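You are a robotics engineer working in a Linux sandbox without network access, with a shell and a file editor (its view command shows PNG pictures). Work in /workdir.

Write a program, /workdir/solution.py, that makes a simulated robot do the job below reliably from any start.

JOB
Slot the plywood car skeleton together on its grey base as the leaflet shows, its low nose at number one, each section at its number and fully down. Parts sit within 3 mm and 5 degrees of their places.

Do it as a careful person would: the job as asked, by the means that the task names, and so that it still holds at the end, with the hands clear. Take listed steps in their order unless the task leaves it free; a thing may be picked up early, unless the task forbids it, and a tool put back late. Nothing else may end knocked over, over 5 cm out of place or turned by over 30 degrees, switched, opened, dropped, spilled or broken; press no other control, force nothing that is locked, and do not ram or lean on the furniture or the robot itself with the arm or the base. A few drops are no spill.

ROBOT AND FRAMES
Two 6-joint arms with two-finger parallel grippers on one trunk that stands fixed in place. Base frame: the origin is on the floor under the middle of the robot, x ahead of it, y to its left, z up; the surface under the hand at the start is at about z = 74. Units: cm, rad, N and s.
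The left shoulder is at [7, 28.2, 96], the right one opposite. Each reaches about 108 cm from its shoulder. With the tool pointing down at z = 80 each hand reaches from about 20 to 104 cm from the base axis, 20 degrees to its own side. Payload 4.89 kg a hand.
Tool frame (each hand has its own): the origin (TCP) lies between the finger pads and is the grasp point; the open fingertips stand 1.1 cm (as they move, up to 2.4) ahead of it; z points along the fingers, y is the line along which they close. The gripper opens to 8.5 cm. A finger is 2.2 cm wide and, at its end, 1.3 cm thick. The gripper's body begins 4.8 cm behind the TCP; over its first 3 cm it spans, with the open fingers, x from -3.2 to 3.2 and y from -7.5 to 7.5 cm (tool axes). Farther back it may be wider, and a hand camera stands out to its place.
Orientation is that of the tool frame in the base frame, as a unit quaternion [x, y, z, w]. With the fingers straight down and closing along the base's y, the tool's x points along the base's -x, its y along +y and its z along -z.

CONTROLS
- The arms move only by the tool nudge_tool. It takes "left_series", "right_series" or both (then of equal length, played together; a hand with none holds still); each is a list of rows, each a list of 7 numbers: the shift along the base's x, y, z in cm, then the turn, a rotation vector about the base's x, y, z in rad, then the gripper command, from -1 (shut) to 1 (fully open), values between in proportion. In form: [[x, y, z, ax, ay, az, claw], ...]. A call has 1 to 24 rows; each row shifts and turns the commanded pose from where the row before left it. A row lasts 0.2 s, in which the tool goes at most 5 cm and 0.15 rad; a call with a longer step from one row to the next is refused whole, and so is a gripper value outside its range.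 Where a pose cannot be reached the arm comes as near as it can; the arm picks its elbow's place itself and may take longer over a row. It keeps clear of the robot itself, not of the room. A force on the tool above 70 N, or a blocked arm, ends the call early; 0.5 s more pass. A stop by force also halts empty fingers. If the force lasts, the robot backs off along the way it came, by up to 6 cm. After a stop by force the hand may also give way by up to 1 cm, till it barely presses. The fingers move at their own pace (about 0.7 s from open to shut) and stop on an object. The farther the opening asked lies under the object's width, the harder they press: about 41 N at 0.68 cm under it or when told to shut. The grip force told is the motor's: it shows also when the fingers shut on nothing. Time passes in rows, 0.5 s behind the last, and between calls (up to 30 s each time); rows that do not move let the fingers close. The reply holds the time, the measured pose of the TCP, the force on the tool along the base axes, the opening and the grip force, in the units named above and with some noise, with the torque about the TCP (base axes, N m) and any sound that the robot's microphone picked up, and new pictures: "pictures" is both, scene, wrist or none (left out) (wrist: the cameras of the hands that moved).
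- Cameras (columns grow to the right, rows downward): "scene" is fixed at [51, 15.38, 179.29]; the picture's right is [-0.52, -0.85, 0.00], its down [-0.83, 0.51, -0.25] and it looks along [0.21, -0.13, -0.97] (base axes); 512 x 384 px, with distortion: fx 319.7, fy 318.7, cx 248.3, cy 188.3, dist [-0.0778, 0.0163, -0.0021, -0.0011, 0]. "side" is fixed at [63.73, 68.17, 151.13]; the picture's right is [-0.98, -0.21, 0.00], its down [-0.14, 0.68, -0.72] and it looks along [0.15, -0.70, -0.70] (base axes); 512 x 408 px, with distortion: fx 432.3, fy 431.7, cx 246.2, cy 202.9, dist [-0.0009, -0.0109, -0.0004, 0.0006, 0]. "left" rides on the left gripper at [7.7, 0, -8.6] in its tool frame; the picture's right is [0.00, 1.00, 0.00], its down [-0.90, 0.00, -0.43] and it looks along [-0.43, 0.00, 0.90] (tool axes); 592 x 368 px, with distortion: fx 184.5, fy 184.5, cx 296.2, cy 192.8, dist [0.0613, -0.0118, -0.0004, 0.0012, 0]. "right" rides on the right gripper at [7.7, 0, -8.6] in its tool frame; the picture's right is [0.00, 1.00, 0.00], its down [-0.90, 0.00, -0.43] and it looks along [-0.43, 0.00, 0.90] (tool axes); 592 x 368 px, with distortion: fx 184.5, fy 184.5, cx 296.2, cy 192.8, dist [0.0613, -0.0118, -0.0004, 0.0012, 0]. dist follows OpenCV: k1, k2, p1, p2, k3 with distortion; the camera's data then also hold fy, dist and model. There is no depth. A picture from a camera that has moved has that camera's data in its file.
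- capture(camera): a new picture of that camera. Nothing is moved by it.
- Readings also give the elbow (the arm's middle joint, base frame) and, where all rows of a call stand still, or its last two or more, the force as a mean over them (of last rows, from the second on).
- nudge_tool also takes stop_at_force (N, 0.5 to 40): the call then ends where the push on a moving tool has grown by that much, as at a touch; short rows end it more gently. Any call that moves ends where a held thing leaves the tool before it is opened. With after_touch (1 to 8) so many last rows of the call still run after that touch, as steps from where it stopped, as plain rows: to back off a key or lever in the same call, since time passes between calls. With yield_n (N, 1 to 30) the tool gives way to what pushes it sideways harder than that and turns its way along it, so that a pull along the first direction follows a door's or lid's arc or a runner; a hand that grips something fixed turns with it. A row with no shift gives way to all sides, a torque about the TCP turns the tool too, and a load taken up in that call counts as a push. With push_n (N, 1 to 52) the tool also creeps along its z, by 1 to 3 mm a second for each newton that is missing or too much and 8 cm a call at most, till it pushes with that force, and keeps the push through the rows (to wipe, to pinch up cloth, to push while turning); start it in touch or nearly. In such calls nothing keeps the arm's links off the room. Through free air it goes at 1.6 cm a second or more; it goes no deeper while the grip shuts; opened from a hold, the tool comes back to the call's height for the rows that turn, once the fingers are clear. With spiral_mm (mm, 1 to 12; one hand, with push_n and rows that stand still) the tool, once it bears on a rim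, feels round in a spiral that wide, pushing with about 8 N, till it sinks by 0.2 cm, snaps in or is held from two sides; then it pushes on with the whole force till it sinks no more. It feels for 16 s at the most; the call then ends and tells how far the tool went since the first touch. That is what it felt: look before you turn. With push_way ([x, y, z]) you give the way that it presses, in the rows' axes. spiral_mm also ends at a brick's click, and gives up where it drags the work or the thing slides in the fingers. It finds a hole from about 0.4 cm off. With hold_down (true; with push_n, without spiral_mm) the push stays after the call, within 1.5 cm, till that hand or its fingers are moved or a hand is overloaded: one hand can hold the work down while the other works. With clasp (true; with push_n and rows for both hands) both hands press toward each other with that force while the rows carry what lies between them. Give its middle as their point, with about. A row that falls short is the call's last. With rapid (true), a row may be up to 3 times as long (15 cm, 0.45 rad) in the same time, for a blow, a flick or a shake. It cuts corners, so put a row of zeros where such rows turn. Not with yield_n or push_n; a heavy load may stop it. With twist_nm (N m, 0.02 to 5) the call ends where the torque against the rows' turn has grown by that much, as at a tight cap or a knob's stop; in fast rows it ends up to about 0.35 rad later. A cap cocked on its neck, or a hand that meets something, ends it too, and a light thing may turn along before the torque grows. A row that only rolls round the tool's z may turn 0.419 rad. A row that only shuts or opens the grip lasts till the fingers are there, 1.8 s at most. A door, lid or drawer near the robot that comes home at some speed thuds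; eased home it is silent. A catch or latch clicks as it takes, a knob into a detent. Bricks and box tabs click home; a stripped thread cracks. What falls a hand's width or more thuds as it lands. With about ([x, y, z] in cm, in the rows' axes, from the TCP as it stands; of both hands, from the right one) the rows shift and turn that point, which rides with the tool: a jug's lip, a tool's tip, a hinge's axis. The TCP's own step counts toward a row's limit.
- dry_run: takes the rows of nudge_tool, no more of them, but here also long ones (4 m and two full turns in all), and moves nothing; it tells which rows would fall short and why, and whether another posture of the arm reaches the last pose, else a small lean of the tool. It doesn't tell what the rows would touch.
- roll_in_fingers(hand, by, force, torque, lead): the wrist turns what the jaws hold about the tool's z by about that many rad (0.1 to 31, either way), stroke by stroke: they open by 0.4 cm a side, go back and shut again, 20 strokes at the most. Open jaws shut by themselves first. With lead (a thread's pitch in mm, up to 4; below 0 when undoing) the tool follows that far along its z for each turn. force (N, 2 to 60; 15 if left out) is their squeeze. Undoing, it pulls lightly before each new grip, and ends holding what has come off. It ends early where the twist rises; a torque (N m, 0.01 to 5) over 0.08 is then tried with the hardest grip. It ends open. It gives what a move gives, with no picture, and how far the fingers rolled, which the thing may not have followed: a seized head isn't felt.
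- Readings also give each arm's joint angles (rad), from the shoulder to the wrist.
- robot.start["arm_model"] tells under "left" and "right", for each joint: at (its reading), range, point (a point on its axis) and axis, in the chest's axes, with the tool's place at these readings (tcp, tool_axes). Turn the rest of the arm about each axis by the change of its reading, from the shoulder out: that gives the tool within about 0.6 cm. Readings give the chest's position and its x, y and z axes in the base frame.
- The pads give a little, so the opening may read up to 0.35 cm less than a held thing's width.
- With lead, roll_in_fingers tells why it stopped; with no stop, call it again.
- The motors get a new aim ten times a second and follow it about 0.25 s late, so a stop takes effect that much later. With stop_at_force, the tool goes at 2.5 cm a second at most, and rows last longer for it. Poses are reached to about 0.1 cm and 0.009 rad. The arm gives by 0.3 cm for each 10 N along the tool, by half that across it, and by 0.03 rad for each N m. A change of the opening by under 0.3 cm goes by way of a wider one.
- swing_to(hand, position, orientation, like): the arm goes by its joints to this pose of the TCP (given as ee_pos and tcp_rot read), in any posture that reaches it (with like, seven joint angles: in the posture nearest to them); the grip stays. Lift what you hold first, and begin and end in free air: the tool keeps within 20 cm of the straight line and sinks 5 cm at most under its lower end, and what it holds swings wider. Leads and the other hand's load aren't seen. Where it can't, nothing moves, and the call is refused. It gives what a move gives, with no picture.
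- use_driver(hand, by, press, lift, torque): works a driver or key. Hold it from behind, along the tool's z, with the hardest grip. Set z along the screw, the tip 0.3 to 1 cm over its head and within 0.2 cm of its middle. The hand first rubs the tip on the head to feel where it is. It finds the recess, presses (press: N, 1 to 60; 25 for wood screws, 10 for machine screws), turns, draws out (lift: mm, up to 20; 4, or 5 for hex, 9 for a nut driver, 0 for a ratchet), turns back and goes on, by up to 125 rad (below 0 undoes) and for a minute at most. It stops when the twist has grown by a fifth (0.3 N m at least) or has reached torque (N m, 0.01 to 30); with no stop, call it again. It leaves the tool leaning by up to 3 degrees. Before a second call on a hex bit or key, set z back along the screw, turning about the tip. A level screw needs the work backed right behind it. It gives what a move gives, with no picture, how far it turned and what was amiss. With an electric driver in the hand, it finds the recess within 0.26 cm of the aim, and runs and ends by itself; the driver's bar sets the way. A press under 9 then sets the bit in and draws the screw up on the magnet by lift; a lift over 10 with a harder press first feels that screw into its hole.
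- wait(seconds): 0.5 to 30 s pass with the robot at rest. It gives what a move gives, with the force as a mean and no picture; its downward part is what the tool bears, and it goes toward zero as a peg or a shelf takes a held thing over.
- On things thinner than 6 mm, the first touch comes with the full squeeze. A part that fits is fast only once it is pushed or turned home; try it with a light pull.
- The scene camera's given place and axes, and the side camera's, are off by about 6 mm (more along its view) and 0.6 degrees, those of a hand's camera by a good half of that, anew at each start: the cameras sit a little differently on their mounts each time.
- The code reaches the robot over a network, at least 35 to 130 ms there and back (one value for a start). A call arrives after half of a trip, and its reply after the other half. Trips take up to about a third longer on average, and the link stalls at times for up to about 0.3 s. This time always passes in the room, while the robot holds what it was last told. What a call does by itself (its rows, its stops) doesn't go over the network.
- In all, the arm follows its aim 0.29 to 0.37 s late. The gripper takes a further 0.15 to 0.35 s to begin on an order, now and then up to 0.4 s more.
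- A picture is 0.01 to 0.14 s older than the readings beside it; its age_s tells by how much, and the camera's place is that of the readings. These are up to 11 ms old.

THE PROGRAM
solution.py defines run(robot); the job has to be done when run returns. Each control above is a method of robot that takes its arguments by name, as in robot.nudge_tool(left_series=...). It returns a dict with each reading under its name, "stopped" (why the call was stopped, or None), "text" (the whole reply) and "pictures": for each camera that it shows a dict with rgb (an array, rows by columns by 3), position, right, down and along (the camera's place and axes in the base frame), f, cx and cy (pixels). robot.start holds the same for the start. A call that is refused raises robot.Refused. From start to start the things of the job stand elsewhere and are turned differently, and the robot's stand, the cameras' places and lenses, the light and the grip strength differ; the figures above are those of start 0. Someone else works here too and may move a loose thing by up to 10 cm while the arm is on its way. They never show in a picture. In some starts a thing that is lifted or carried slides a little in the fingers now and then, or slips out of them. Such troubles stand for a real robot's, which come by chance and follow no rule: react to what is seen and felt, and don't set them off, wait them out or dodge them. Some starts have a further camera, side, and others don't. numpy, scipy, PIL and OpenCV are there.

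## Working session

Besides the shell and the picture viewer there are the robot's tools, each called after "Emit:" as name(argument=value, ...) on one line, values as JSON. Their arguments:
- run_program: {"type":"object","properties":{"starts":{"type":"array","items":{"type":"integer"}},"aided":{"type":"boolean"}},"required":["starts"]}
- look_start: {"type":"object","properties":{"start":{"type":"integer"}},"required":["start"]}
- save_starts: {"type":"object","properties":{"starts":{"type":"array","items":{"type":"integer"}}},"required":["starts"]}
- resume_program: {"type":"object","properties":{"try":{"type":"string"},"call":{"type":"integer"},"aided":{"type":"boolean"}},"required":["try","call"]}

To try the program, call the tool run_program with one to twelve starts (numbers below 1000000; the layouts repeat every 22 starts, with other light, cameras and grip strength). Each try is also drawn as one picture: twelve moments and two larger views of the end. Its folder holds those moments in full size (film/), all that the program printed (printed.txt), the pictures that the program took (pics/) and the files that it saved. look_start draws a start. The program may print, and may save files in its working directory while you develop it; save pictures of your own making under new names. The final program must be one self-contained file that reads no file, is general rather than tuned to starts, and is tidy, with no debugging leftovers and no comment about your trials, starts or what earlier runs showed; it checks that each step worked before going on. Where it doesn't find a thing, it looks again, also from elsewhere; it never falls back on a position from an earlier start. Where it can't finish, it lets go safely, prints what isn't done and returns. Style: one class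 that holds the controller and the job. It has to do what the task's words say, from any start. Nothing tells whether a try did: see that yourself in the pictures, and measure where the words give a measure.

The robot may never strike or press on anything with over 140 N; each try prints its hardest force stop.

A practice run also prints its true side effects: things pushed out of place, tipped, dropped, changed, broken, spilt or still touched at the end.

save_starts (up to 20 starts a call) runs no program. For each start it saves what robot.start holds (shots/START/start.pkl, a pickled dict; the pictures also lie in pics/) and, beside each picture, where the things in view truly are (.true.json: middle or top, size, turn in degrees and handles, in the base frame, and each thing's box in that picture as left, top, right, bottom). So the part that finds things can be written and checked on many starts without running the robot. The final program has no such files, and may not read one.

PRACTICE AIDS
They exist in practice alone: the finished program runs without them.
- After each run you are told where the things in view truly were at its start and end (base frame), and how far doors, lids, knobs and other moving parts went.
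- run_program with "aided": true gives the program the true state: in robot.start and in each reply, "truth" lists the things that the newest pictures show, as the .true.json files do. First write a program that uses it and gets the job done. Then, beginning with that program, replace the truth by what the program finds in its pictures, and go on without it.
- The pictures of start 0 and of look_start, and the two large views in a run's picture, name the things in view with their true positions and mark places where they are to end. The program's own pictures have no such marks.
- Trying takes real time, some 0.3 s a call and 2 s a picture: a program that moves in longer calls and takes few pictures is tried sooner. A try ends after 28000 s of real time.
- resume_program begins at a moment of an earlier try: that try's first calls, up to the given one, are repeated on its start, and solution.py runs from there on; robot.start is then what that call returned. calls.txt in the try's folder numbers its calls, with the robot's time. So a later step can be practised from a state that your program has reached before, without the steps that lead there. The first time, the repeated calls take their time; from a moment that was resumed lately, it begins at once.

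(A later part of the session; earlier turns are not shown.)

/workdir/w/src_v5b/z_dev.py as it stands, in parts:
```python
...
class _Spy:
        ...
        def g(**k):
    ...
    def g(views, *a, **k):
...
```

Emit:
run_program(starts=[0,1,2,3,4,5,6,7,8,9,10,11])

```text
start 0: the program ran to its end; ended at 2685 s after 1026 calls; force stops 0; side effects: none; picture: runs/030_start0/film.png
truly, at the start (base frame, cm): wooden wheel disc middle [65.5, -23.4, 77.5], turned -131.0 degrees; wooden wheel disc middle [75.5, -35.8, 74.7], turned 178.0 degrees; wooden wheel disc middle [93.9, -26.0, 77.5], turned 57.0 degrees; wooden wheel disc middle [91.1, -35.2, 76.7], turned 86.0 degrees; plywood side profile middle [87.1, 0.5, 80.7], turned -90.0 degrees; plywood side profile middle [92.6, 0.5, 80.7], turned -90.0 degrees; plywood section middle [69.7, 29.5, 77.6], turned -90.0 degrees; plywood section middle [79.1, 29.5, 78.1], turned -90.0 degrees; plywood section middle [93.2, 29.5, 79.4], turned -90.0 degrees; plywood section middle [83.8, 29.5, 80.1], turned -90.0 degrees; plywood section middle [88.5, 29.5, 79.9], turned -90.0 degrees; plywood section middle [74.4, 29.5, 79.5], turned -90.0 degrees; plywood section middle [65.0, 29.5, 78.7], turned -90.0 degrees; grey skeleton base middle [72.0, 0.5, 76.7], turned -90.0 degrees; skeleton project board middle [79.1, 4.0, 75.7], turned -90.0 degrees
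truly, at the end (base frame, cm): wooden wheel disc middle [79.4, 10.9, 78.7], turned 91.0 degrees; wooden wheel disc middle [66.6, -10.2, 78.7], turned -90.0 degrees; wooden wheel disc middle [66.6, 10.9, 78.7], turned 90.0 degrees; wooden wheel disc middle [79.4, -10.2, 78.7], turned 90.0 degrees; plywood side profile middle [76.0, 0.3, 81.9], turned -90.0 degrees; plywood side profile middle [70.0, 0.3, 81.9], turned -90.0 degrees; plywood section middle [73.1, 30.6, 76.4], turned -90.0 degrees; plywood section middle [72.9, 8.7, 80.5], turned 0.0 degrees; plywood section middle [72.9, 4.5, 81.8], turned -180.0 degrees; plywood section middle [73.0, 0.3, 82.5], turned -180.0 degrees; plywood section middle [73.0, 45.3, 74.6], turned 156.0 degrees; plywood section middle [73.0, -8.1, 81.9], turned -180.0 degrees; plywood section middle [73.0, -12.3, 81.1], turned 0.0 degrees
calls | 1026 | time | 2684.4 | place_wheel ('it slipped out of the fingers') | place_wheel ('it was not where it had been') | place_plate ('it slipped out of the fingers') | place_plate ('the fingers cannot get at it') | place_plate ('the fingers cannot get at it') | place_plate ('the fingers cannot get at it') | place_plate ('the fingers cannot get at it') | place_plate ('the fingers cannot get at it') | place_plate ('the fingers met something on their way down') | place_plate ('it slipped out of the fingers')

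start 1: the program ran to its end; ended at 2438 s after 1021 calls; force stops 0; side effects: none; picture: runs/030_start1/film.png
truly, at the start (base frame, cm): wooden wheel disc middle [94.7, -41.2, 76.7], turned 28.0 degrees; wooden wheel disc middle [79.6, -40.7, 76.7], turned -114.0 degrees; wooden wheel disc middle [100.1, -33.3, 77.5], turned 74.0 degrees; wooden wheel disc middle [80.2, -27.0, 77.5], turned 161.0 degrees; plywood side profile middle [92.1, -4.5, 80.7], turned -90.0 degrees; plywood side profile middle [97.6, -4.5, 80.7], turned -90.0 degrees; plywood section middle [74.7, 24.5, 77.6], turned -90.0 degrees; plywood section middle [84.1, 24.5, 78.1], turned -90.0 degrees; plywood section middle [98.2, 24.5, 79.4], turned -90.0 degrees; plywood section middle [88.8, 24.5, 80.1], turned -90.0 degrees; plywood section middle [93.5, 24.5, 79.9], turned -90.0 degrees; plywood section middle [79.4, 24.5, 79.5], turned -90.0 degrees; plywood section middle [70.0, 24.5, 78.7], turned -90.0 degrees; grey skeleton base middle [77.0, -4.5, 76.7], turned -90.0 degrees; skeleton project board middle [84.1, -1.0, 75.7], turned -90.0 degrees
truly, at the end (base frame, cm): wooden wheel disc middle [77.2, 7.8, 78.7], turned 86.0 degrees; wooden wheel disc middle [88.0, -14.2, 78.7], turned -95.0 degrees; wooden wheel disc middle [75.3, -13.0, 78.7], turned 85.0 degrees; wooden wheel disc middle [89.9, 6.8, 78.7], turned -95.0 degrees; plywood side profile middle [85.6, -3.5, 81.9], turned -95.0 degrees; plywood side profile middle [79.6, -3.0, 81.9], turned -95.0 degrees; plywood section middle [78.2, 16.3, 76.1], turned 52.0 degrees; plywood section middle [92.1, 19.1, 76.5], turned -85.0 degrees; plywood section middle [82.9, 1.0, 81.8], turned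 -5.0 degrees; plywood section middle [82.5, -3.2, 82.5], turned -5.0 degrees; plywood section middle [82.2, -7.4, 82.3], turned -5.0 degrees; plywood section middle [84.7, 33.5, 75.5], turned -140.0 degrees; plywood section middle [81.3, -15.8, 81.1], turned 175.0 degrees
calls | 1021 | time | 2437.8 | place_plate ('it slipped out of the fingers') | place_plate ('the fingers did not close on it') | place_plate ('the fingers cannot get at it') | place_plate ('the fingers cannot get at it') | place_plate ('the fingers cannot get at it') | place_plate ('the fingers cannot get at it') | place_plate ('it slipped out of the fingers') | place_plate ('the fingers did not close on it') | place_plate ('the fingers did not close on it') | place_plate ('the fingers cannot get at it')

start 2: the program ran to its end; ended at 2622 s after 1003 calls; force stops 0; side effects: none; picture: runs/030_start2/film.png
truly, at the start (base frame, cm): wooden wheel disc middle [68.1, -35.6, 76.7], turned -170.0 degrees; wooden wheel disc middle [94.1, -24.2, 77.5], turned -50.0 degrees; wooden wheel disc middle [86.4, -35.2, 76.7], turned 90.0 degrees; wooden wheel disc middle [61.9, -35.9, 76.7], turned 65.0 degrees; plywood side profile middle [87.1, 0.5, 80.7], turned -90.0 degrees; plywood side profile middle [92.6, 0.5, 80.7], turned -90.0 degrees; plywood section middle [69.7, 29.5, 77.6], turned -90.0 degrees; plywood section middle [79.1, 29.5, 78.1], turned -90.0 degrees; plywood section middle [93.2, 29.5, 79.4], turned -90.0 degrees; plywood section middle [83.8, 29.5, 80.1], turned -90.0 degrees; plywood section middle [88.5, 29.5, 79.9], turned -90.0 degrees; plywood section middle [74.4, 29.5, 79.5], turned -90.0 degrees; plywood section middle [65.0, 29.5, 78.7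], turned -90.0 degrees; grey skeleton base middle [72.0, 0.5, 76.7], turned -90.0 degrees; skeleton project board middle [79.1, 4.0, 75.7], turned -90.0 degrees
truly, at the end (base frame, cm): wooden wheel disc middle [67.1, -10.0, 78.7], turned 90.0 degrees; wooden wheel disc middle [80.0, -10.1, 78.7], turned 90.0 degrees; wooden wheel disc middle [80.1, 10.8, 78.7], turned 90.0 degrees; wooden wheel disc middle [59.6, 11.9, 74.7], turned 91.0 degrees; plywood side profile middle [76.6, 0.4, 81.9], turned -90.0 degrees; plywood side profile middle [70.6, 0.5, 81.9], turned -90.0 degrees; plywood section middle [73.7, 13.0, 80.0], turned 179.0 degrees; plywood section middle [73.7, 8.8, 80.5], turned -180.0 degrees; plywood section middle [73.6, 4.7, 81.8], turned 179.0 degrees; plywood section middle [101.7, 36.4, 74.6], turned 94.0 degrees; plywood section middle [73.6, -3.7, 82.3], turned 179.0 degrees; plywood section middle [73.5, -8.0, 81.9], turned 179.0 degrees; plywood section middle [73.6, -12.1, 81.1], turned -1.0 degrees
calls | 1003 | time | 2622.3 | place_plate ('it slipped out of the fingers') | place_plate ('it slipped out of the fingers') | place_plate ('the other hand could not take it') | place_plate ('the other hand could not take it') | place_plate ('it slipped out of the fingers') | place_plate ('it slipped out of the fingers') | place_plate ('the fingers cannot get at it') | place_plate ('the fingers cannot get at it') | place_plate ('the fingers cannot get at it') | place_plate ('the fingers cannot get at it')

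start 3: the program ran to its end; ended at 2168 s after 836 calls; force stops 0; side effects: none; picture: runs/030_start3/film.png
truly, at the start (base frame, cm): wooden wheel disc middle [64.4, -44.8, 76.7], turned 24.0 degrees; wooden wheel disc middle [94.3, -33.0, 77.5], turned -99.0 degrees; wooden wheel disc middle [100.5, -11.3, 76.7], turned -120.0 degrees; wooden wheel disc middle [78.0, -32.2, 77.5], turned -151.0 degrees; plywood side profile middle [87.1, -9.5, 80.7], turned -90.0 degrees; plywood side profile middle [92.6, -9.5, 80.7], turned -90.0 degrees; plywood section middle [69.7, 19.5, 77.6], turned -90.0 degrees; plywood section middle [79.1, 19.5, 78.1], turned -90.0 degrees; plywood section middle [93.2, 19.5, 79.4], turned -90.0 degrees; plywood section middle [83.8, 19.5, 80.1], turned -90.0 degrees; plywood section middle [88.5, 19.5, 79.9], turned -90.0 degrees; plywood section middle [74.4, 19.5, 79.5], turned -90.0 degrees; plywood section middle [65.0, 19.5, 78.7], turned -90.0 degrees; grey skeleton base middle [72.0, -9.5, 76.7], turned -90.0 degrees; skeleton project board middle [79.1, -6.0, 75.7], turned -90.0 degrees
truly, at the end (base frame, cm): wooden wheel disc middle [79.3, 0.9, 78.7], turned 90.0 degrees; wooden wheel disc middle [66.6, 1.0, 78.7], turned -90.0 degrees; wooden wheel disc middle [66.6, -20.1, 78.7], turned -90.0 degrees; wooden wheel disc middle [79.4, -20.0, 78.7], turned -90.0 degrees; plywood side profile middle [76.0, -9.6, 81.9], turned -90.0 degrees; plywood side profile middle [70.0, -9.6, 81.9], turned -90.0 degrees; plywood section middle [73.0, 3.0, 80.0], turned 180.0 degrees; plywood section middle [73.0, -1.2, 80.5], turned 0.0 degrees; plywood section middle [72.9, -5.4, 81.8], turned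 0.0 degrees; plywood section middle [72.9, -9.6, 82.5], turned 180.0 degrees; plywood section middle [73.0, -13.8, 82.3], turned 180.0 degrees; plywood section middle [73.0, -18.0, 81.9], turned 180.0 degrees; plywood section middle [72.9, -22.2, 81.1], turned 0.0 degrees
calls | 836 | time | 2167.6 | place_plate ('it slipped out of the fingers') | place_plate ('it slipped out of the fingers') | place_plate ('it slipped out of the fingers') | place_plate ('it slipped out of the fingers') | place_plate ('it was not where it had been') | place_plate ('it slipped out of the fingers') | place_plate ('it slipped out of the fingers') | place_plate ('it was not where it had been') | place_plate ('it slipped out of the fingers') | place_plate ('the fingers met something on their way down')

start 4: the program ran to its end; ended at 2685 s after 1016 calls; force stops 0; side effects: none; picture: runs/030_start4/film.png
truly, at the start (base frame, cm): wooden wheel disc middle [88.7, -17.2, 77.5], turned -45.0 degrees; wooden wheel disc middle [95.5, -18.6, 77.5], turned -139.0 degrees; wooden wheel disc middle [73.7, -24.8, 76.7], turned -156.0 degrees; wooden wheel disc middle [72.9, -12.4, 77.5], turned 13.0 degrees; plywood side profile middle [87.1, 10.5, 80.7], turned -90.0 degrees; plywood side profile middle [92.6, 10.5, 80.7], turned -90.0 degrees; plywood section middle [69.7, 39.5, 77.6], turned -90.0 degrees; plywood section middle [79.1, 39.5, 78.1], turned -90.0 degrees; plywood section middle [93.2, 39.5, 79.4], turned -90.0 degrees; plywood section middle [83.8, 39.5, 80.1], turned -90.0 degrees; plywood section middle [88.5, 39.5, 79.9], turned -90.0 degrees; plywood section middle [74.4, 39.5, 79.5], turned -90.0 degrees; plywood section middle [65.0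, 39.5, 78.7], turned -90.0 degrees; grey skeleton base middle [72.0, 10.5, 76.7], turned -90.0 degrees
truly, at the end (base frame, cm): wooden wheel disc middle [66.6, -0.1, 78.7], turned -90.0 degrees; wooden wheel disc middle [66.5, 21.0, 78.7], turned -90.0 degrees; wooden wheel disc middle [79.4, 0.0, 78.7], turned -90.0 degrees; wooden wheel disc middle [79.4, 21.0, 78.7], turned -90.0 degrees; plywood side profile middle [75.9, 10.5, 81.9], turned -90.0 degrees; plywood side profile middle [69.9, 10.4, 81.9], turned -90.0 degrees; plywood section middle [72.9, 23.0, 80.0], turned -179.0 degrees; plywood section middle [79.0, 44.2, 76.0], turned -73.0 degrees; plywood section middle [72.9, 14.7, 81.8], turned 0.0 degrees; plywood section middle [72.9, 10.4, 82.5], turned 1.0 degrees; plywood section middle [72.9, 6.2, 82.3], turned -179.0 degrees; plywood section middle [72.9, 2.0, 81.9], turned 1.0 degrees; plywood section middle [73.0, -2.2, 81.1], turned 1.0 degrees
calls | 1016 | time | 2685.1 | place_plate ('it slipped out of the fingers') | place_plate ('it slipped out of the fingers') | place_plate ('it slipped out of the fingers') | place_plate ('it was not where it had been') | place_plate ('it slipped out of the fingers') | place_plate ('it slipped out of the fingers') | place_plate ('the fingers did not close on it') | place_plate ('it was not where it had been') | place_plate ('it slipped out of the fingers') | place_plate ('the other hand could not take it')

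start 5: the program ran to its end; ended at 2857 s after 1112 calls; force stops 0; side effects: none; picture: runs/030_start5/film.png
truly, at the start (base frame, cm): wooden wheel disc middle [64.1, -35.1, 76.7], turned 119.0 degrees; wooden wheel disc middle [94.7, -27.3, 77.5], turned 9.0 degrees; wooden wheel disc middle [83.8, -35.9, 76.7], turned -117.0 degrees; wooden wheel disc middle [88.0, -29.0, 77.5], turned 50.0 degrees; plywood side profile middle [87.1, 0.5, 80.7], turned -90.0 degrees; plywood side profile middle [92.6, 0.5, 80.7], turned -90.0 degrees; plywood section middle [69.7, 29.5, 77.6], turned -90.0 degrees; plywood section middle [79.1, 29.5, 78.1], turned -90.0 degrees; plywood section middle [93.2, 29.5, 79.4], turned -90.0 degrees; plywood section middle [83.8, 29.5, 80.1], turned -90.0 degrees; plywood section middle [88.5, 29.5, 79.9], turned -90.0 degrees; plywood section middle [74.4, 29.5, 79.5], turned -90.0 degrees; plywood section middle [65.0, 29.5, 78.7], turned -90.0 degrees; grey skeleton base middle [72.0, 0.5, 76.7], turned -90.0 degrees; skeleton project board middle [79.1, 4.0, 75.7], turned -90.0 degrees
truly, at the end (base frame, cm): wooden wheel disc middle [79.3, 11.0, 78.7], turned 90.0 degrees; wooden wheel disc middle [66.5, -10.1, 78.7], turned -90.0 degrees; wooden wheel disc middle [66.5, 11.0, 78.7], turned -90.0 degrees; wooden wheel disc middle [79.3, -10.0, 78.7], turned -90.0 degrees; plywood side profile middle [75.8, 0.5, 81.9], turned -90.0 degrees; plywood side profile middle [69.8, 0.5, 81.9], turned -90.0 degrees; plywood section middle [72.8, 13.2, 80.0], turned 180.0 degrees; plywood section middle [72.8, 9.0, 80.5], turned 0.0 degrees; plywood section middle [72.8, 4.7, 81.9], turned 0.0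 degrees; plywood section middle [83.3, 29.3, 80.1], turned -90.0 degrees; plywood section middle [84.2, 29.1, 79.9], turned -91.0 degrees; plywood section middle [72.8, -7.8, 82.0], turned -180.0 degrees; plywood section middle [72.8, -12.1, 81.1], turned 0.0 degrees
calls | 1112 | time | 2857.2 | place_plate ('it slipped out of the fingers') | place_plate ('it slipped out of the fingers') | place_plate ('it slipped out of the fingers') | place_plate ('it did not go down') | place_plate ('it was not where it had been') | place_plate ('the fingers met something on their way down') | place_plate ('it was not where it had been') | place_plate ('it was not where it had been') | place_plate ('the fingers met something on their way down') | place_plate ('the fingers met something on their way down')

start 6: the program ran to its end; ended at 2998 s after 1110 calls; force stops 0; side effects: none; picture: runs/030_start6/film.png
truly, at the start (base frame, cm): wooden wheel disc middle [64.4, -18.0, 77.5], turned 16.0 degrees; wooden wheel disc middle [75.1, -30.1, 74.7], turned -18.0 degrees; wooden wheel disc middle [94.4, -21.9, 77.5], turned -71.0 degrees; wooden wheel disc middle [88.0, -19.2, 77.5], turned 78.0 degrees; plywood side profile middle [87.1, 5.5, 80.7], turned -90.0 degrees; plywood side profile middle [92.6, 5.5, 80.7], turned -90.0 degrees; plywood section middle [69.7, 34.5, 77.6], turned -90.0 degrees; plywood section middle [79.1, 34.5, 78.1], turned -90.0 degrees; plywood section middle [93.2, 34.5, 79.4], turned -90.0 degrees; plywood section middle [83.8, 34.5, 80.1], turned -90.0 degrees; plywood section middle [88.5, 34.5, 79.9], turned -90.0 degrees; plywood section middle [74.4, 34.5, 79.5], turned -90.0 degrees; plywood section middle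 [65.0, 34.5, 78.7], turned -90.0 degrees; grey skeleton base middle [72.0, 5.5, 76.7], turned -90.0 degrees; skeleton project board middle [79.1, 9.0, 75.7], turned -90.0 degrees
truly, at the end (base frame, cm): wooden wheel disc middle [79.4, 15.9, 78.7], turned 90.0 degrees; wooden wheel disc middle [66.5, -5.0, 78.7], turned 91.0 degrees; wooden wheel disc middle [66.6, 15.9, 78.7], turned -90.0 degrees; wooden wheel disc middle [79.4, -5.0, 78.7], turned -90.0 degrees; plywood side profile middle [76.0, 5.4, 81.9], turned -90.0 degrees; plywood side profile middle [70.0, 5.4, 81.9], turned -90.0 degrees; plywood section middle [74.1, 35.4, 76.6], turned -126.0 degrees; plywood section middle [72.9, 13.8, 80.5], turned 0.0 degrees; plywood section middle [73.7, 46.8, 74.7], turned -152.0 degrees; plywood section middle [72.9, 5.4, 82.5], turned 0.0 degrees; plywood section middle [73.0, 1.2, 82.3], turned -180.0 degrees; plywood section middle [73.0, -3.0, 81.9], turned 180.0 degrees; plywood section middle [73.0, -7.2, 81.1], turned 180.0 degrees
calls | 1110 | time | 2997.7 | place_plate ('it slipped out of the fingers') | place_plate ('the fingers cannot get at it') | place_plate ('the fingers cannot get at it') | place_plate ('the fingers cannot get at it') | place_plate ('the fingers cannot get at it') | place_plate ('the fingers cannot get at it') | place_plate ('it slipped out of the fingers') | place_plate ('the fingers cannot get at it') | place_plate ('the fingers cannot get at it') | place_plate ('the fingers cannot get at it')

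start 7: the program ran to its end; ended at 2198 s after 859 calls; force stops 0; side effects: none; picture: runs/030_start7/film.png
truly, at the start (base frame, cm): wooden wheel disc middle [79.1, -40.3, 76.7], turned -60.0 degrees; wooden wheel disc middle [102.2, -29.4, 76.7], turned 91.0 degrees; wooden wheel disc middle [67.9, -39.3, 76.7], turned -118.0 degrees; wooden wheel disc middle [70.4, -30.7, 77.5], turned 149.0 degrees; plywood side profile middle [87.1, -4.5, 80.7], turned -90.0 degrees; plywood side profile middle [92.6, -4.5, 80.7], turned -90.0 degrees; plywood section middle [69.7, 24.5, 77.6], turned -90.0 degrees; plywood section middle [79.1, 24.5, 78.1], turned -90.0 degrees; plywood section middle [93.2, 24.5, 79.4], turned -90.0 degrees; plywood section middle [83.8, 24.5, 80.1], turned -90.0 degrees; plywood section middle [88.5, 24.5, 79.9], turned -90.0 degrees; plywood section middle [74.4, 24.5, 79.5], turned -90.0 degrees; plywood section middle [65.0, 24.5, 78.7], turned -90.0 degrees; grey skeleton base middle [72.0, -4.5, 76.7], turned -90.0 degrees; skeleton project board middle [79.1, -1.0, 75.7], turned -90.0 degrees
truly, at the end (base frame, cm): wooden wheel disc middle [79.4, 6.1, 78.7], turned -90.0 degrees; wooden wheel disc middle [66.5, -14.9, 78.7], turned 90.0 degrees; wooden wheel disc middle [79.4, -15.0, 78.7], turned -90.0 degrees; wooden wheel disc middle [66.6, 6.0, 78.7], turned 90.0 degrees; plywood side profile middle [76.0, -4.5, 81.9], turned -90.0 degrees; plywood side profile middle [70.0, -4.5, 81.9], turned -90.0 degrees; plywood section middle [73.0, 8.1, 80.0], turned 0.0 degrees; plywood section middle [73.0, 4.0, 80.5], turned -180.0 degrees; plywood section middle [73.0, 3.0, 84.7], turned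 -180.0 degrees; plywood section middle [73.0, -4.4, 82.5], turned 0.0 degrees; plywood section middle [72.9, -8.6, 82.3], turned 0.0 degrees; plywood section middle [73.0, -12.9, 81.9], turned -180.0 degrees; plywood section middle [73.0, -17.1, 81.1], turned 180.0 degrees
truly, parts that move: blue mailer front wall turns from 90 (shut) to 0 (open) degrees: 0 at the start, 0 to 0 on the way, 0 at the end
calls | 859 | time | 2197.5 | place_plate ('it slipped out of the fingers') | place_plate ('it slipped out of the fingers') | place_plate ('it slipped out of the fingers') | place_plate ('it slipped out of the fingers') | place_plate ('it slipped out of the fingers') | place_plate ('it was not where it had been') | place_plate ('it slipped out of the fingers') | place_plate ('it slipped out of the fingers') | place_plate ('it does not sit in its place') | place_plate ('it slipped out of the fingers')

start 8: the program ran to its end; ended at 2513 s after 991 calls; force stops 0; side effects: none; picture: runs/030_start8/film.png
truly, at the start (base frame, cm): wooden wheel disc middle [60.0, -32.6, 76.7], turned -78.0 degrees; wooden wheel disc middle [79.3, -33.7, 77.5], turned -4.0 degrees; wooden wheel disc middle [102.3, -24.8, 74.7], turned -106.0 degrees; wooden wheel disc middle [90.1, 1.2, 77.5], turned -92.0 degrees; plywood side profile middle [87.1, -4.5, 80.7], turned -90.0 degrees; plywood side profile middle [92.6, -4.5, 80.7], turned -90.0 degrees; plywood section middle [69.7, 24.5, 77.6], turned -90.0 degrees; plywood section middle [79.1, 24.5, 78.1], turned -90.0 degrees; plywood section middle [93.2, 24.5, 79.4], turned -90.0 degrees; plywood section middle [83.8, 24.5, 80.1], turned -90.0 degrees; plywood section middle [88.5, 24.5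, 79.9], turned -90.0 degrees; plywood section middle [74.4, 24.5, 79.5], turned -90.0 degrees; plywood section middle [65.0, 24.5, 78.7], turned -90.0 degrees; grey skeleton base middle [72.0, -4.5, 76.7], turned -90.0 degrees; skeleton project board middle [79.1, -1.0, 75.7], turned -90.0 degrees
truly, at the end (base frame, cm): wooden wheel disc middle [79.4, 6.1, 78.7], turned -90.0 degrees; wooden wheel disc middle [79.4, -15.0, 78.7], turned 90.0 degrees; wooden wheel disc middle [66.6, 5.9, 78.7], turned 90.0 degrees; wooden wheel disc middle [66.6, -15.0, 78.7], turned 90.0 degrees; plywood side profile middle [76.0, -4.5, 81.9], turned -90.0 degrees; plywood side profile middle [70.0, -4.6, 81.9], turned -90.0 degrees; plywood section middle [72.9, 8.0, 80.0], turned -180.0 degrees; plywood section middle [78.5, 19.3, 76.5], turned -89.0 degrees; plywood section middle [72.9, -0.4, 81.8], turned 0.0 degrees; plywood section middle [73.0, -4.6, 82.5], turned -180.0 degrees; plywood section middle [73.0, -8.7, 82.3], turned 180.0 degrees; plywood section middle [73.0, -12.9, 81.9], turned 0.0 degrees; plywood section middle [73.0, -17.1, 81.1], turned 1.0 degrees
calls | 991 | time | 2513.2 | place_plate ('it slipped out of the fingers') | place_plate ('it slipped out of the fingers') | place_plate ('the fingers cannot get at it') | place_plate ('the fingers cannot get at it') | place_plate ('the fingers cannot get at it') | place_plate ('the fingers cannot get at it') | place_plate ('the fingers cannot get at it') | place_plate ('it slipped out of the fingers') | place_plate ('it slipped out of the fingers') | place_plate ('it slipped out of the fingers')

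start 9: the program ran to its end; ended at 3456 s after 1391 calls; force stops 0; side effects: bk section6 on the floor; picture: runs/030_start9/film.png
truly, at the start (base frame, cm): wooden wheel disc middle [62.6, -23.4, 77.5], turned -26.0 degrees; wooden wheel disc middle [78.2, -23.0, 77.5], turned 178.0 degrees; wooden wheel disc middle [80.9, -36.4, 76.7], turned -43.0 degrees; wooden wheel disc middle [97.5, -17.4, 76.7], turned -78.0 degrees; plywood side profile middle [87.1, 0.5, 80.7], turned -90.0 degrees; plywood side profile middle [92.6, 0.5, 80.7], turned -90.0 degrees; plywood section middle [69.7, 29.5, 77.6], turned -90.0 degrees; plywood section middle [79.1, 29.5, 78.1], turned -90.0 degrees; plywood section middle [93.2, 29.5, 79.4], turned -90.0 degrees; plywood section middle [83.8, 29.5, 80.1], turned -90.0 degrees; plywood section middle [88.5, 29.5, 79.9], turned -90.0 degrees; plywood section middle [74.4, 29.5, 79.5], turned -90.0 degrees; plywood section middle [65.0, 29.5, 78.7], turned -90.0 degrees; grey skeleton base middle [72.0, 0.5, 76.7], turned -90.0 degrees; skeleton project board middle [79.1, 4.0, 75.7], turned -90.0 degrees
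truly, at the end (base frame, cm): wooden wheel disc middle [61.1, 4.3, 77.1], turned 73.0 degrees; wooden wheel disc middle [81.7, -2.6, 75.5], turned -25.0 degrees; wooden wheel disc middle [77.8, 17.2, 79.4], turned 89.0 degrees; wooden wheel disc middle [64.4, -3.4, 78.9], turned -93.0 degrees; plywood side profile middle [74.0, 6.8, 82.3], turned -92.0 degrees; plywood side profile middle [68.0, 7.0, 82.3], turned -92.0 degrees; plywood section middle [71.4, 19.5, 80.7], turned 178.0 degrees; plywood section middle [71.2, 15.3, 81.1], turned 177.0 degrees; plywood section middle [95.7, 44.3, 74.6], turned 18.0 degrees; plywood section middle [70.0, 40.8, 74.8], turned -103.0 degrees; plywood section middle [70.9, 2.7, 82.7], turned -2.0 degrees; plywood section middle [48.1, 45.2, 0.2], turned 69.0 degrees; plywood section middle [65.3, 30.8, 78.7], turned -90.0 degrees
Not done: the near rear wheel is not in place. Last try: it met something on its way.
Not done: section 7 is not in place.
calls | 1391 | time | 3455.6 | place_plate ('it did not pass the stops') | place_plate ('it slipped out of the fingers') | place_plate ('it slipped out of the fingers') | place_plate ('it did not go down') | place_plate ('it does not sit in its place') | place_plate ('it slipped out of the fingers') | place_plate ('the fingers cannot get at it') | place_plate ('the fingers cannot get at it') | place_plate ('the fingers cannot get at it') | place_plate ('the fingers cannot get at it')

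start 10: the program ran to its end; ended at 1922 s after 741 calls; force stops 0; side effects: bk section5 is still touched; picture: runs/030_start10/film.png
truly, at the start (base frame, cm): wooden wheel disc middle [83.9, -15.9, 77.5], turned -107.0 degrees; wooden wheel disc middle [71.7, -22.7, 77.5], turned -56.0 degrees; wooden wheel disc middle [101.8, -19.3, 76.7], turned -115.0 degrees; wooden wheel disc middle [91.8, -20.5, 77.5], turned 104.0 degrees; plywood side profile middle [87.1, 0.5, 80.7], turned -90.0 degrees; plywood side profile middle [92.6, 0.5, 80.7], turned -90.0 degrees; plywood section middle [69.7, 29.5, 77.6], turned -90.0 degrees; plywood section middle [79.1, 29.5, 78.1], turned -90.0 degrees; plywood section middle [93.2, 29.5, 79.4], turned -90.0 degrees; plywood section middle [83.8, 29.5, 80.1], turned -90.0 degrees; plywood section middle [88.5, 29.5, 79.9], turned -90.0 degrees; plywood section middle [74.4, 29.5, 79.5], turned -90.0 degrees; plywood section middle [65.0, 29.5, 78.7], turned -90.0 degrees; grey skeleton base middle [72.0, 0.5, 76.7], turned -90.0 degrees; skeleton project board middle [79.1, 4.0, 75.7], turned -90.0 degrees
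truly, at the end (base frame, cm): wooden wheel disc middle [79.5, -10.0, 78.7], turned -90.0 degrees; wooden wheel disc middle [66.7, -10.1, 78.7], turned -90.0 degrees; wooden wheel disc middle [66.8, 10.9, 78.7], turned -90.0 degrees; wooden wheel disc middle [79.6, 10.9, 78.7], turned 90.0 degrees; plywood side profile middle [76.1, 0.4, 81.9], turned -90.0 degrees; plywood side profile middle [70.1, 0.4, 81.9], turned -90.0 degrees; plywood section middle [73.1, 13.0, 80.0], turned 0.0 degrees; plywood section middle [73.1, 8.8, 80.5], turned 180.0 degrees; plywood section middle [73.1, 4.6, 81.8], turned 180.0 degrees; plywood section middle [83.7, 43.7, 74.6], turned 24.0 degrees; plywood section middle [95.1, 38.3, 90.0], turned 68.0 degrees; plywood section middle [74.4, 29.6, 79.6], turned -90.0 degrees; plywood section middle [65.3, 29.5, 78.7], turned -90.0 degrees; car skeleton leaflet middle [109.4, 13.1, 87.3], turned -90.0 degrees; skeleton project board middle [79.3, 3.9, 75.7], turned -90.0 degrees; grey skeleton base middle [72.2, 0.4, 76.7], turned -90.0 degrees
    raise LinAlgError('%d-dimensional array given. Array must be '
            'at least two-dimensional' % a.ndim)
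numpy.linalg.LinAlgError: 0-dimensional array given. Array must be at least two-dimensional

calls | 741 | time | 1921.9 | place_plate ('it slipped out of the fingers') | place_plate ('it slipped out of the fingers') | place_plate ('it slipped out of the fingers') | place_plate ('it slipped out of the fingers') | place_plate ('the fingers cannot get at it') | place_plate ('the fingers cannot get at it') | place_plate ('the fingers cannot get at it') | place_plate ('the fingers cannot get at it') | place_plate ('the fingers cannot get at it') | place_plate ('it slipped out of the fingers')

start 11: the program ran to its end; ended at 2144 s after 848 calls; force stops 0; side effects: none; picture: runs/030_start11/film.png
truly, at the start (base frame, cm): wooden wheel disc middle [94.1, -33.6, 77.5], turned 3.0 degrees; wooden wheel disc middle [66.7, -31.0, 77.5], turned 12.0 degrees; wooden wheel disc middle [79.2, -35.5, 77.5], turned -109.0 degrees; wooden wheel disc middle [96.1, -17.7, 77.5], turned 76.0 degrees; plywood side profile middle [87.1, -9.5, 80.7], turned -90.0 degrees; plywood side profile middle [92.6, -9.5, 80.7], turned -90.0 degrees; plywood section middle [69.7, 19.5, 77.6], turned -90.0 degrees; plywood section middle [79.1, 19.5, 78.1], turned -90.0 degrees; plywood section middle [93.2, 19.5, 79.4], turned -90.0 degrees; plywood section middle [83.8, 19.5, 80.1], turned -90.0 degrees; plywood section middle [88.5, 19.5, 79.9], turned -90.0 degrees; plywood section middle [74.4, 19.5, 79.5], turned -90.0 degrees; plywood section middle [65.0, 19.5, 78.7], turned -90.0 degrees; grey skeleton base middle [72.0, -9.5, 76.7], turned -90.0 degrees; skeleton project board middle [79.1, -6.0, 75.7], turned -90.0 degrees
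truly, at the end (base frame, cm): wooden wheel disc middle [66.8, 1.0, 78.7], turned -90.0 degrees; wooden wheel disc middle [79.4, -20.0, 78.7], turned 90.0 degrees; wooden wheel disc middle [79.6, 1.0, 78.7], turned 90.0 degrees; wooden wheel disc middle [66.6, -20.0, 78.7], turned -90.0 degrees; plywood side profile middle [76.1, -9.5, 81.9], turned -90.0 degrees; plywood side profile middle [70.1, -9.5, 81.9], turned -90.0 degrees; plywood section middle [73.1, 3.1, 80.0], turned 179.0 degrees; plywood section middle [73.1, -1.1, 80.5], turned 179.0 degrees; plywood section middle [97.0, 29.1, 74.9], turned -45.0 degrees; plywood section middle [73.1, -9.5, 82.5], turned 0.0 degrees; plywood section middle [73.1, -13.7, 82.3], turned 0.0 degrees; plywood section middle [73.1, -17.9, 81.9], turned 179.0 degrees; plywood section middle [73.1, -22.1, 81.1], turned -1.0 degrees
calls | 848 | time | 2143.6 | place_plate ('it did not pass the stops') | place_plate ('it slipped out of the fingers') | place_plate ('it slipped out of the fingers') | place_plate ('it slipped out of the fingers') | place_plate ('the fingers cannot get at it') | place_plate ('the fingers cannot get at it') | place_plate ('the fingers cannot get at it') | place_plate ('the fingers cannot get at it') | place_plate ('the fingers cannot get at it') | place_plate ('it was not where it had been')
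```

```bash
cd /workdir; grep -n -A22 Traceback runs/030_start10/log.txt | cut -c1-160 | grep -v '^\S*\s*[~^]*$' | tail -22; grep -E '^(==|!!)|DROP|plan_|locate_' runs/030_start10/log.txt | tail -12 | cut -c1-200
```

```text
1345:Traceback (most recent call last):
1347-    m, n = a.shape[-2:]
1349-ValueError: not enough values to unpack (expected 2, got 0)
1351-During handling of the above exception, another exception occurred:
1353:Traceback (most recent call last):
1354-  File "solution.py", line 1887, in run
1355-    try: b.build()
1357-  File "solution.py", line 1927, in _build
1358-    _bld(b); b.look('scene')
1360-  File "solution.py", line 1784, in build
1361-    self.assemble()
1363-  File "solution.py", line 1777, in assemble
1364-    if setback := self.attempt(self.advance, stage, part):
1366-  File "solution.py", line 1746, in attempt
1367-    step(*arguments)
1369-  File "solution.py", line 1765, in advance
1370-    place(part)
1372-  File "solution.py", line 1875, in g
1373-    try: return f(self, *a, **k)
1375-  File "solution.py", line 1670, in place_plate
== place_plate section 5
   plan_plate (2s) cost=17.0 width=0.4 gape=3.1 hand=left grip [-4.92  0.   11.32] [ 0.17  0.   -0.98]
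!! place_plate RuntimeError('it could not be seen in the hand')
== place_plate section 5
!! place_plate RuntimeError('it could not be seen in the hand')
== place_plate section 5
!! place_plate RuntimeError('it did not go down')
== put_back
!! put_back RuntimeError('stopped in row 16 (left hand): the arm was blocked (forearm on something outside); the commanded pose is now the measured one')
== place_plate section 6
!! place_plate LinAlgError('0-dimensional array given. Array must be at least two-dimensional')
    goal = plan_insertion(self.arms[hand], self.surroundings(plate), plate, goals, inv(plate.held))[1]
```

```bash
cd /workdir; cat > w/sumc.py <<'E'
import sys,re,glob
run=sys.argv[1]
for s in sys.argv[2:]:
    print('--- start',s)
    cur=None; out={}
    for l in open(f'/workdir/runs/{run}_start{s}/log.txt'):
        l=l.rstrip()
        if l.startswith(('== place_plate','== find_plate')): cur=l.split(' ',2)[2]; out.setdefault(cur,[])
        if l.startswith('== place_wheel'): cur='w'; out.setdefault(cur,[])
        if cur is None: continue
        if 'DROP' in l: out[cur].append('D%s/%s'%tuple(l.split()[-2:]))
        elif l.startswith('!! place') or l.startswith('!! find_p') or l.startswith('!! put'):
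            m=re.search(r"\('(.*)",l)[1] if "('" in l else l
            for a,b in (('slipped','slip'),('cannot get','NOPLAN'),('not where','notwhere'),('met something on their','fingersmet'),('did not close','noclose'),('other hand','handover'),('not found','NOTFOUND'),('not sit','notsit'),('not go down','notdown'),('come free','notfree'),('on its way down','metdown'),('on its way','metway'),('seen in','unseen'),('as it is held','asheld')):
                if a in m: m=b;break
            out[cur].append(m[:30])
        elif 'locate_plate' in l:
            m=re.search(r'locate_plate ([\d.]+) \[(.*?)\] x\[(.*?)\] y\[(.*?)\] z\[(.*?)\]',l)
            p=[round(float(x),1) for x in m[2].split()]; y=[float(x) for x in m[4].split(',')]; z=[float(x) for x in m[5].split(',')]
            out[cur].append(f'<{m[1]} {p[0]},{p[1]},{p[2]} y{abs(y[2]):.2f} z{z[2]:.2f}>')
    for k,v in out.items():
        if len(v)>3 or any(x[0] not in 'D<' and x!='slip' for x in v):
            r=[]
            for x in v:
                if x[0]=='<' and any(y[0]=='<' and y[6:10]==x[6:10] for y in r[-3:]): x='<..>'
                r.append(x)
            print(' ',k[-9:],' '.join(r).replace('<..> NOPLAN','.'))
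E
python3 w/sumc.py 030 0 1 2 3 4 5 6 7 8 9 10 11
```

```text
--- start 0
  w slip notwhere
  section 1 D7/32 slip <0.80 -0.4,29.2,-1.1 y0.48 z0.88> NOPLAN . <0.80 -0.4,29.2,-1.1 y0.48 z0.88> NOPLAN . <0.79 -0.5,29.2,-1.1 y0.49 z0.87> NOPLAN
  section 2 fingersmet <0.79 7.1,29.0,-1.1 y0.00 z1.00> D23/33 slip <0.93 1.1,20.5,-1.1 y0.00 z1.00>
  section 5 D16/42 slip <0.85 -1.2,40.2,-0.9 y1.00 z-0.07> NOPLAN <0.89 -1.1,40.2,-1.0 y1.00 z-0.07> NOPLAN . <0.90 -1.1,40.1,-1.0 y1.00 z-0.07> NOPLAN .
  section 6 notwhere <0.54 2.2,29.2,-1.1 y0.06 z1.00> <0.65 2.3,29.1,-1.1 y0.06 z1.00> D34/43 slip <0.54 6.1,28.1,-1.0 y0.63 z0.77> <0.75 6.0,28.1,-1.0 y0.63 z0.78>
  section 7 D3/54 slip <0.79 -5.6,30.6,2.0 y0.88 z-0.47> notdown
--- start 1
  section 1 D11/31 slip <0.79 -2.9,17.7,0.2 y0.99 z-0.00> noclose <0.79 -2.4,18.9,0.1 y0.99 z-0.04> NOPLAN . <0.81 -2.4,18.9,0.1 y0.99 z-0.02> NOPLAN .
  section 2 D12/34 slip <0.85 7.2,25.0,2.8 y0.57 z0.34> noclose <0.84 5.0,22.0,1.7 y0.95 z-0.29> noclose <0.82 5.3,22.6,1.6 y0.95 z-0.32> NOPLAN . <0.79 5.3,22.6,1.9 y0.93 z-0.35> NOPLAN
  section 5 D30/43 slip <0.82 -4.7,15.6,4.6 y0.78 z-0.18> notdown
  section 6 D22/45 slip <0.88 3.0,33.4,0.0 y0.98 z-0.11> NOPLAN . <0.81 3.0,33.5,0.0 y0.98 z-0.10> NOPLAN . <0.83 3.0,33.5,0.0 y0.98 z-0.11> NOPLAN
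  section 7 D1/48 slip <0.72 -7.0,30.1,-1.2 y0.00 z1.00> <..>
--- start 2
  w no wheel was found within reac metdown metdown metdown metdown metdown
  section 2 D12/33 slip <0.92 4.1,26.0,0.6 y0.98 z-0.02> handover handover <..>
  section 4 D12/37 slip <0.85 34.3,36.6,-1.9 y0.99 z0.12> NOPLAN . <0.90 34.3,36.5,-1.9 y0.99 z0.12> NOPLAN . <0.90 34.3,36.5,-1.9 y0.99 z0.12> NOPLAN
  section 5 D31/42 slip <0.76 1.0,10.3,5.2 y0.03 z1.00> notwhere <0.82 0.9,11.9,6.4 y0.86 z0.51>
  section 6 D0/43 slip <0.75 2.2,29.1,-1.2 y0.00 z1.00> unseen unseen notwhere <0.73 2.3,29.2,-1.2 y0.06 z1.00>
  section 7 D18/54 slip <0.82 -3.1,30.9,0.8 y0.97 z-0.20> notsit
--- start 3
  section 2 D17/33 slip <0.22 24.0,-11.1,-1.3 y0.79 z0.60> <0.90 -0.8,21.8,-0.3 y0.86 z0.50>
  section 4 notwhere <0.80 11.8,29.0,-1.2 y0.05 z1.00> D20/38 slip <0.78 2.7,27.7,8.4 y0.18 z0.39>
  section 6 notwhere <0.79 2.3,29.1,-1.1 y0.06 z1.00> D23/43 slip <0.83 0.8,21.7,-1.2 y0.00 z1.00>
  section 7 fingersmet <0.73 -7.0,29.0,-1.2 y0.00 z1.00> D27/53 slip <0.38 0.1,31.1,0.3 y0.29 z0.96> <0.76 -0.2,28.9,0.4 y0.00 z1.00>
--- start 4
  section 2 D6/33 slip <0.27 34.2,20.6,-0.3 y0.78 z0.59> <0.33 36.9,21.1,0.6 y0.88 z0.39> NOTFOUND <0.31 37.3,20.8,-0.0 y0.75 z0.57> <0.34 35.5,20.2,-0.4 y0.62 z0.65> NOTFOUND <0.30 37.0,21.0,0.4 y0.78 z0.56> <0.35 7.9,34.7,4.7 y0.45 z-0.89> NOTFOUND <..> <0.33 36.1,21.5,2.0 y0.78 z0.27> NOTFOUND <0.30 37.0,21.0,0.4 y0.80 z0.52> <0.33 33.0,21.1,1.7 y0.63 z0.30> NOTFOUND
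  section 4 notwhere <0.74 11.8,29.0,-1.1 y0.06 z1.00> D25/38 slip <0.70 0.8,19.2,-1.0 y0.49 z0.87> <..>
  section 5 D12/42 slip <0.86 14.0,31.3,0.8 y0.97 z-0.07> noclose <0.75 17.1,30.2,1.0 y0.97 z-0.15>
  section 6 notwhere <0.68 2.4,29.5,-1.1 y0.05 z1.00> <..> D7/43 slip <0.82 1.4,30.7,-0.9 y0.88 z0.48> handover <0.84 3.5,32.1,0.6 y1.00 z0.03>
  section 7 D35/54 slip <0.79 0.2,19.2,-0.8 y0.98 z0.21> notdown notdown <0.74 -7.0,29.1,-1.1 y0.00 z1.00>
--- start 5
  section 3 D3/36 slip <0.67 19.6,29.7,-1.1 y0.34 z0.94> <..> notdown
  section 4 notwhere <0.66 11.7,29.0,-1.3 y0.02 z1.00> <..> fingersmet <..> <0.62 11.7,29.0,-1.3 y0.02 z1.00> notwhere <..> <..> notwhere <0.62 11.7,29.0,-1.3 y0.03 z1.00> <..> fingersmet <..> <0.66 11.8,28.9,-1.1 y0.06 z1.00> fingersmet
  section 5 notwhere <0.65 16.4,28.9,0.2 y0.49 z0.87> <..> fingersmet <0.69 13.4,28.6,-1.1 y0.18 z0.98> <0.83 13.3,28.7,-1.1 y0.18 z0.98> noclose <0.57 13.1,28.6,-1.1 y0.14 z0.99> <..> fingersmet <..> <0.69 13.1,28.6,-1.1 y0.14 z0.99> fingersmet <0.56 13.0,28.5,-1.2 y0.13 z0.99> <..> fingersmet
  section 7 D2/54 D0/4 D35/52 slip <0.29 -7.4,24.9,-1.2 y0.02 z1.00> <0.83 -2.9,17.1,5.0 y0.63 z-0.78> notdown notsit
--- start 6
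  w no wheel was found within reac
  section 1 D6/32 slip <0.81 -1.2,28.8,-1.1 y0.62 z0.78> NOPLAN . <0.83 -1.3,28.8,-1.1 y0.63 z0.78> NOPLAN . <0.85 -1.2,28.8,-1.1 y0.62 z0.78> NOPLAN
  section 2 D10/33 slip <0.82 3.1,33.4,0.5 y0.96 z-0.15> NOPLAN . <0.82 3.0,33.4,0.6 y0.96 z-0.16> NOPLAN . <0.84 3.0,33.4,0.6 y0.96 z-0.15>
  section 3 D14/35 slip <0.86 3.8,37.3,-0.9 y1.00 z-0.07> NOPLAN . <0.89 3.8,37.3,-0.9 y1.00 z-0.07> NOPLAN . <0.93 3.8,37.3,-0.9 y1.00 z-0.08> NOPLAN
  section 6 notwhere <0.57 2.2,28.8,-1.1 y0.06 z1.00> <0.69 2.3,28.9,-1.1 y0.06 z1.00> D24/43 slip <0.87 0.6,20.9,-1.2 y0.00 z1.00>
  section 7 notwhere <0.76 -7.0,29.0,-1.2 y0.05 z1.00> D25/53 slip <0.81 -0.9,28.9,2.1 y0.92 z-0.37> handover <..> notsit
--- start 7
  section 3 D33/38 slip <0.31 0.7,4.3,1.0 y0.04 z1.00> <0.41 0.6,4.3,1.3 y0.08 z1.00> NOTFOUND <0.31 1.3,4.0,1.2 y0.02 z1.00> <..> NOTFOUND <0.26 0.8,4.2,12.1 y0.01 z1.00> <0.40 0.6,4.3,1.3 y0.08 z1.00> NOTFOUND <..> <0.37 7.6,51.0,8.4 y0.90 z0.28> NOTFOUND <0.31 0.8,4.2,12.1 y0.02 z1.00> <..> NOTFOUND
  section 6 notwhere <0.83 2.4,29.0,-1.1 y0.06 z1.00> slip <..> D40/45 slip <0.85 0.9,-15.4,4.0 y0.85 z-0.53> notsit
  section 7 D24/54 slip <0.83 -0.6,30.0,1.0 y0.97 z-0.20> notsit
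--- start 8
  section 2 D13/34 slip <0.92 4.4,23.6,0.8 y1.00 z-0.05> NOPLAN <0.91 4.5,23.6,0.9 y1.00 z-0.06> NOPLAN . <0.89 4.4,23.6,0.8 y1.00 z-0.05> NOPLAN <0.92 4.5,23.6,0.9 y1.00 z-0.06> NOPLAN
  section 6 notwhere <0.83 2.4,29.0,-1.2 y0.05 z1.00> D11/42 slip <0.85 2.2,31.1,1.3 y1.00 z-0.03> fingersmet <0.86 2.3,31.2,1.2 y1.00 z-0.03> fingersmet <0.86 2.5,31.1,1.3 y1.00 z-0.03> notsit
  section 7 D8/54 slip <0.87 -5.2,29.6,0.8 y1.00 z-0.03> handover handover <0.77 -4.5,30.0,0.8 y1.00 z-0.04> handover notdown
--- start 9
  e profile it did not pass the stops')
  w no wheel was found within reac no wheel was found within reac fingersmet asheld asheld asheld fingersmet fingersmet fingersmet fingersmet notfree metdown metdown metway metway
  section 1 D25/32 slip <0.64 1.2,19.3,-1.3 y0.10 z0.99> <0.62 1.0,19.3,-1.4 y0.12 z0.99> NOTFOUND <0.68 1.1,18.9,-1.4 y0.04 z1.00> <0.66 1.2,19.4,-1.2 y0.10 z0.99>
  section 2 D2/33 slip <0.92 6.9,29.2,0.1 y0.72 z0.69> notdown notsit
  section 3 D10/36 slip <0.78 24.9,39.2,-0.9 y1.00 z-0.07> NOPLAN . <0.91 24.9,39.2,-0.8 y0.99 z-0.09> NOPLAN . <0.94 24.9,39.2,-0.8 y0.99 z-0.09> NOPLAN
  section 4 D19/37 slip <0.77 2.9,28.7,8.7 y0.00 z0.35> noclose <0.87 2.4,38.5,-0.9 y0.99 z-0.03> NOPLAN <0.85 2.5,38.5,-1.0 y1.00 z-0.01> NOPLAN . <0.89 2.5,38.5,-1.0 y1.00 z-0.02> NOPLAN
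  section 6 notwhere <0.80 2.4,29.0,-1.1 y0.06 z1.00> D29/43 slip <0.92 0.9,15.5,3.9 y0.86 z-0.52> slip <0.75 1.7,16.3,4.8 y0.79 z-0.61> notdown notdown notdown
--- start 10
  section 1 D16/32 slip <0.24 17.2,12.3,3.8 y0.81 z-0.58> <0.75 -1.4,28.4,6.3 y0.05 z-0.20>
  section 2 D18/33 slip <0.39 26.2,7.0,-0.7 y0.94 z0.21> <0.85 1.7,24.9,-1.0 y0.79 z0.61>
  section 4 D11/37 slip <0.88 13.8,37.9,-0.8 y1.00 z-0.07> NOPLAN . <0.88 13.8,37.9,-0.8 y1.00 z-0.07> NOPLAN . <0.91 13.8,37.9,-0.8 y0.99 z-0.08> NOPLAN
  section 5 D15/42 slip <0.83 27.4,36.2,-0.7 y0.98 z0.06> fingersmet <0.88 27.8,35.9,-0.7 y0.98 z0.05> fingersmet <..> unseen unseen notdown stopped in row 16 (left hand):
  section 6 0-dimensional array given. Arr
--- start 11
  e profile it did not pass the stops')
  section 3 D11/38 slip <0.81 21.3,35.5,-0.1 y0.98 z-0.18> NOPLAN . <0.95 21.3,35.5,-0.1 y0.98 z-0.18> NOPLAN <0.95 21.4,35.5,-0.1 y0.98 z-0.18> NOPLAN .
  section 4 notwhere <0.82 11.7,29.0,-1.2 y0.05 z1.00> D9/37 slip <0.89 4.5,26.6,0.8 y0.99 z-0.04>
  section 7 D15/53 slip <0.86 -1.6,28.2,1.2 y0.97 z-0.22> notsit
```

```bash
cd /workdir; cat > w/slips.py <<'E'
import glob,re,sys
for f in sorted(glob.glob('/workdir/runs/0[12][0-9]_*/log.txt')+glob.glob('/workdir/runs/03*/log.txt')):
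    L=open(f).read().split('\n'); cur=''; drop=-99; t0=None; grip=None
    for i,l in enumerate(L):
        if l.startswith('== place'): cur=l[9:]
        if 'DROP' in l: drop=i
        m=re.match(r'#\d+ t(\d+) .* g([\d.]+) .*-> \[(.*?)\].* o([\d.]+) ([\d.]+)N',l)
        if m:
            if float(m[5])>20 and float(m[4])>0.2 and grip is None: grip=int(m[1])
            if float(m[5])<5 and float(m[2])>0.9: grip=None
            last=m
        if l.startswith('!! place') and 'slipped' in l and i-drop>9:
            print(f.split('/')[-2],cur[:32],'after',int(last[1])-(grip or 0),'s at',last[3]); grip=None
E
python3 w/slips.py
```

```text
018_start3 wheel the far front wheel after 8 s at  -0.86 -14.78  16.93
019_start5 plate the far side profile after 2 s at 17.88 16.3   9.92
020_start13 plate the far side profile after 6 s at  2.96  2.52 23.05
020_start13 plate the far side profile after 7 s at -5.58 10.39 24.29
020_start15 plate the near side profile after 298 s at  8.01 13.7  20.78
020_start8 plate the near side profile after 4 s at  7.64 15.52  6.32
021_start14 plate the far side profile after 6 s at 14.51 -2.1  25.54
021_start14 plate the near side profile after 6 s at 20.56 -3.38 24.87
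021_start14 wheel the far rear wheel after 8 s at  19.88 -11.65  17.43
022_start31 wheel the far front wheel after 8 s at  -4.   -20.67  17.58
022_start31 plate section 6 after 7 s at  1.76 11.3  24.08
022_start37 plate the far side profile after 7 s at 11.61 -2.01 25.72
022_start37 plate section 4 after 6 s at  8.41 19.72 24.78
022_start41 plate the far side profile after 4 s at  3.64  1.49 15.2 
022_start41 wheel the near rear wheel after 12 s at  -5.53 -10.69  17.08
022_start45 wheel the far front wheel after 7 s at   4.59 -22.41  16.76
022_start45 wheel the far rear wheel after 12 s at   7.42 -17.37  17.6 
022_start47 wheel the far rear wheel after 7 s at   6.92 -23.16  17.92
022_start48 wheel the far rear wheel after 6 s at   1.84 -35.39  17.6 
022_start48 plate section 4 after 8 s at  2.54  4.16 24.6 
025_start58 wheel the near front wheel after 13 s at -5.51 -9.28  9.94
026_start14 wheel the near front wheel after 8 s at  11.96 -28.61   5.34
026_start3 wheel the far front wheel after 7 s at  7.75 10.52  7.67
026_start9 wheel the far rear wheel after 16 s at  5.81 -1.65 12.71
027_start10 wheel the near rear wheel after 1023 s at  -6.14 -10.48   6.4 
027_start13 plate the near side profile after 2 s at 20.65  3.97 12.22
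027_start13 plate the near side profile after 512 s at -0.02 10.78 21.91
027_start13 wheel the far front wheel after 1263 s at   0.2  -23.05   5.09
027_start19 plate the near side profile after 459 s at -3.16  9.35 24.49
027_start9 plate the near side profile after 513 s at -1.76  9.24 23.47
028_start69 plate section 6 after 12 s at  0.67 22.72 13.86
028_start75 plate section 3 after 7 s at 20.45 28.86 15.39
029_start0 wheel the far rear wheel after 547 s at   7.8  -23.94   5.33
029_start14 wheel the far rear wheel after 586 s at   7.52 -22.79   6.1 
029_start17 wheel the far front wheel after 290 s at  7.39 10.55  6.18
029_start19 wheel the near rear wheel after 810 s at  -7.06 -16.09   6.27
029_start7 wheel the near rear wheel after 969 s at  -5.66 -10.49   6.22
030_start0 wheel the far rear wheel after 331 s at   8.61 -26.4    5.27
030_start3 plate the far side profile after 97 s at 15.14 -2.08 13.49
030_start7 plate section 6 after 1610 s at  1.78 28.92 11.97
030_start9 plate section 6 after 2292 s at -6.96 18.45 11.32
```

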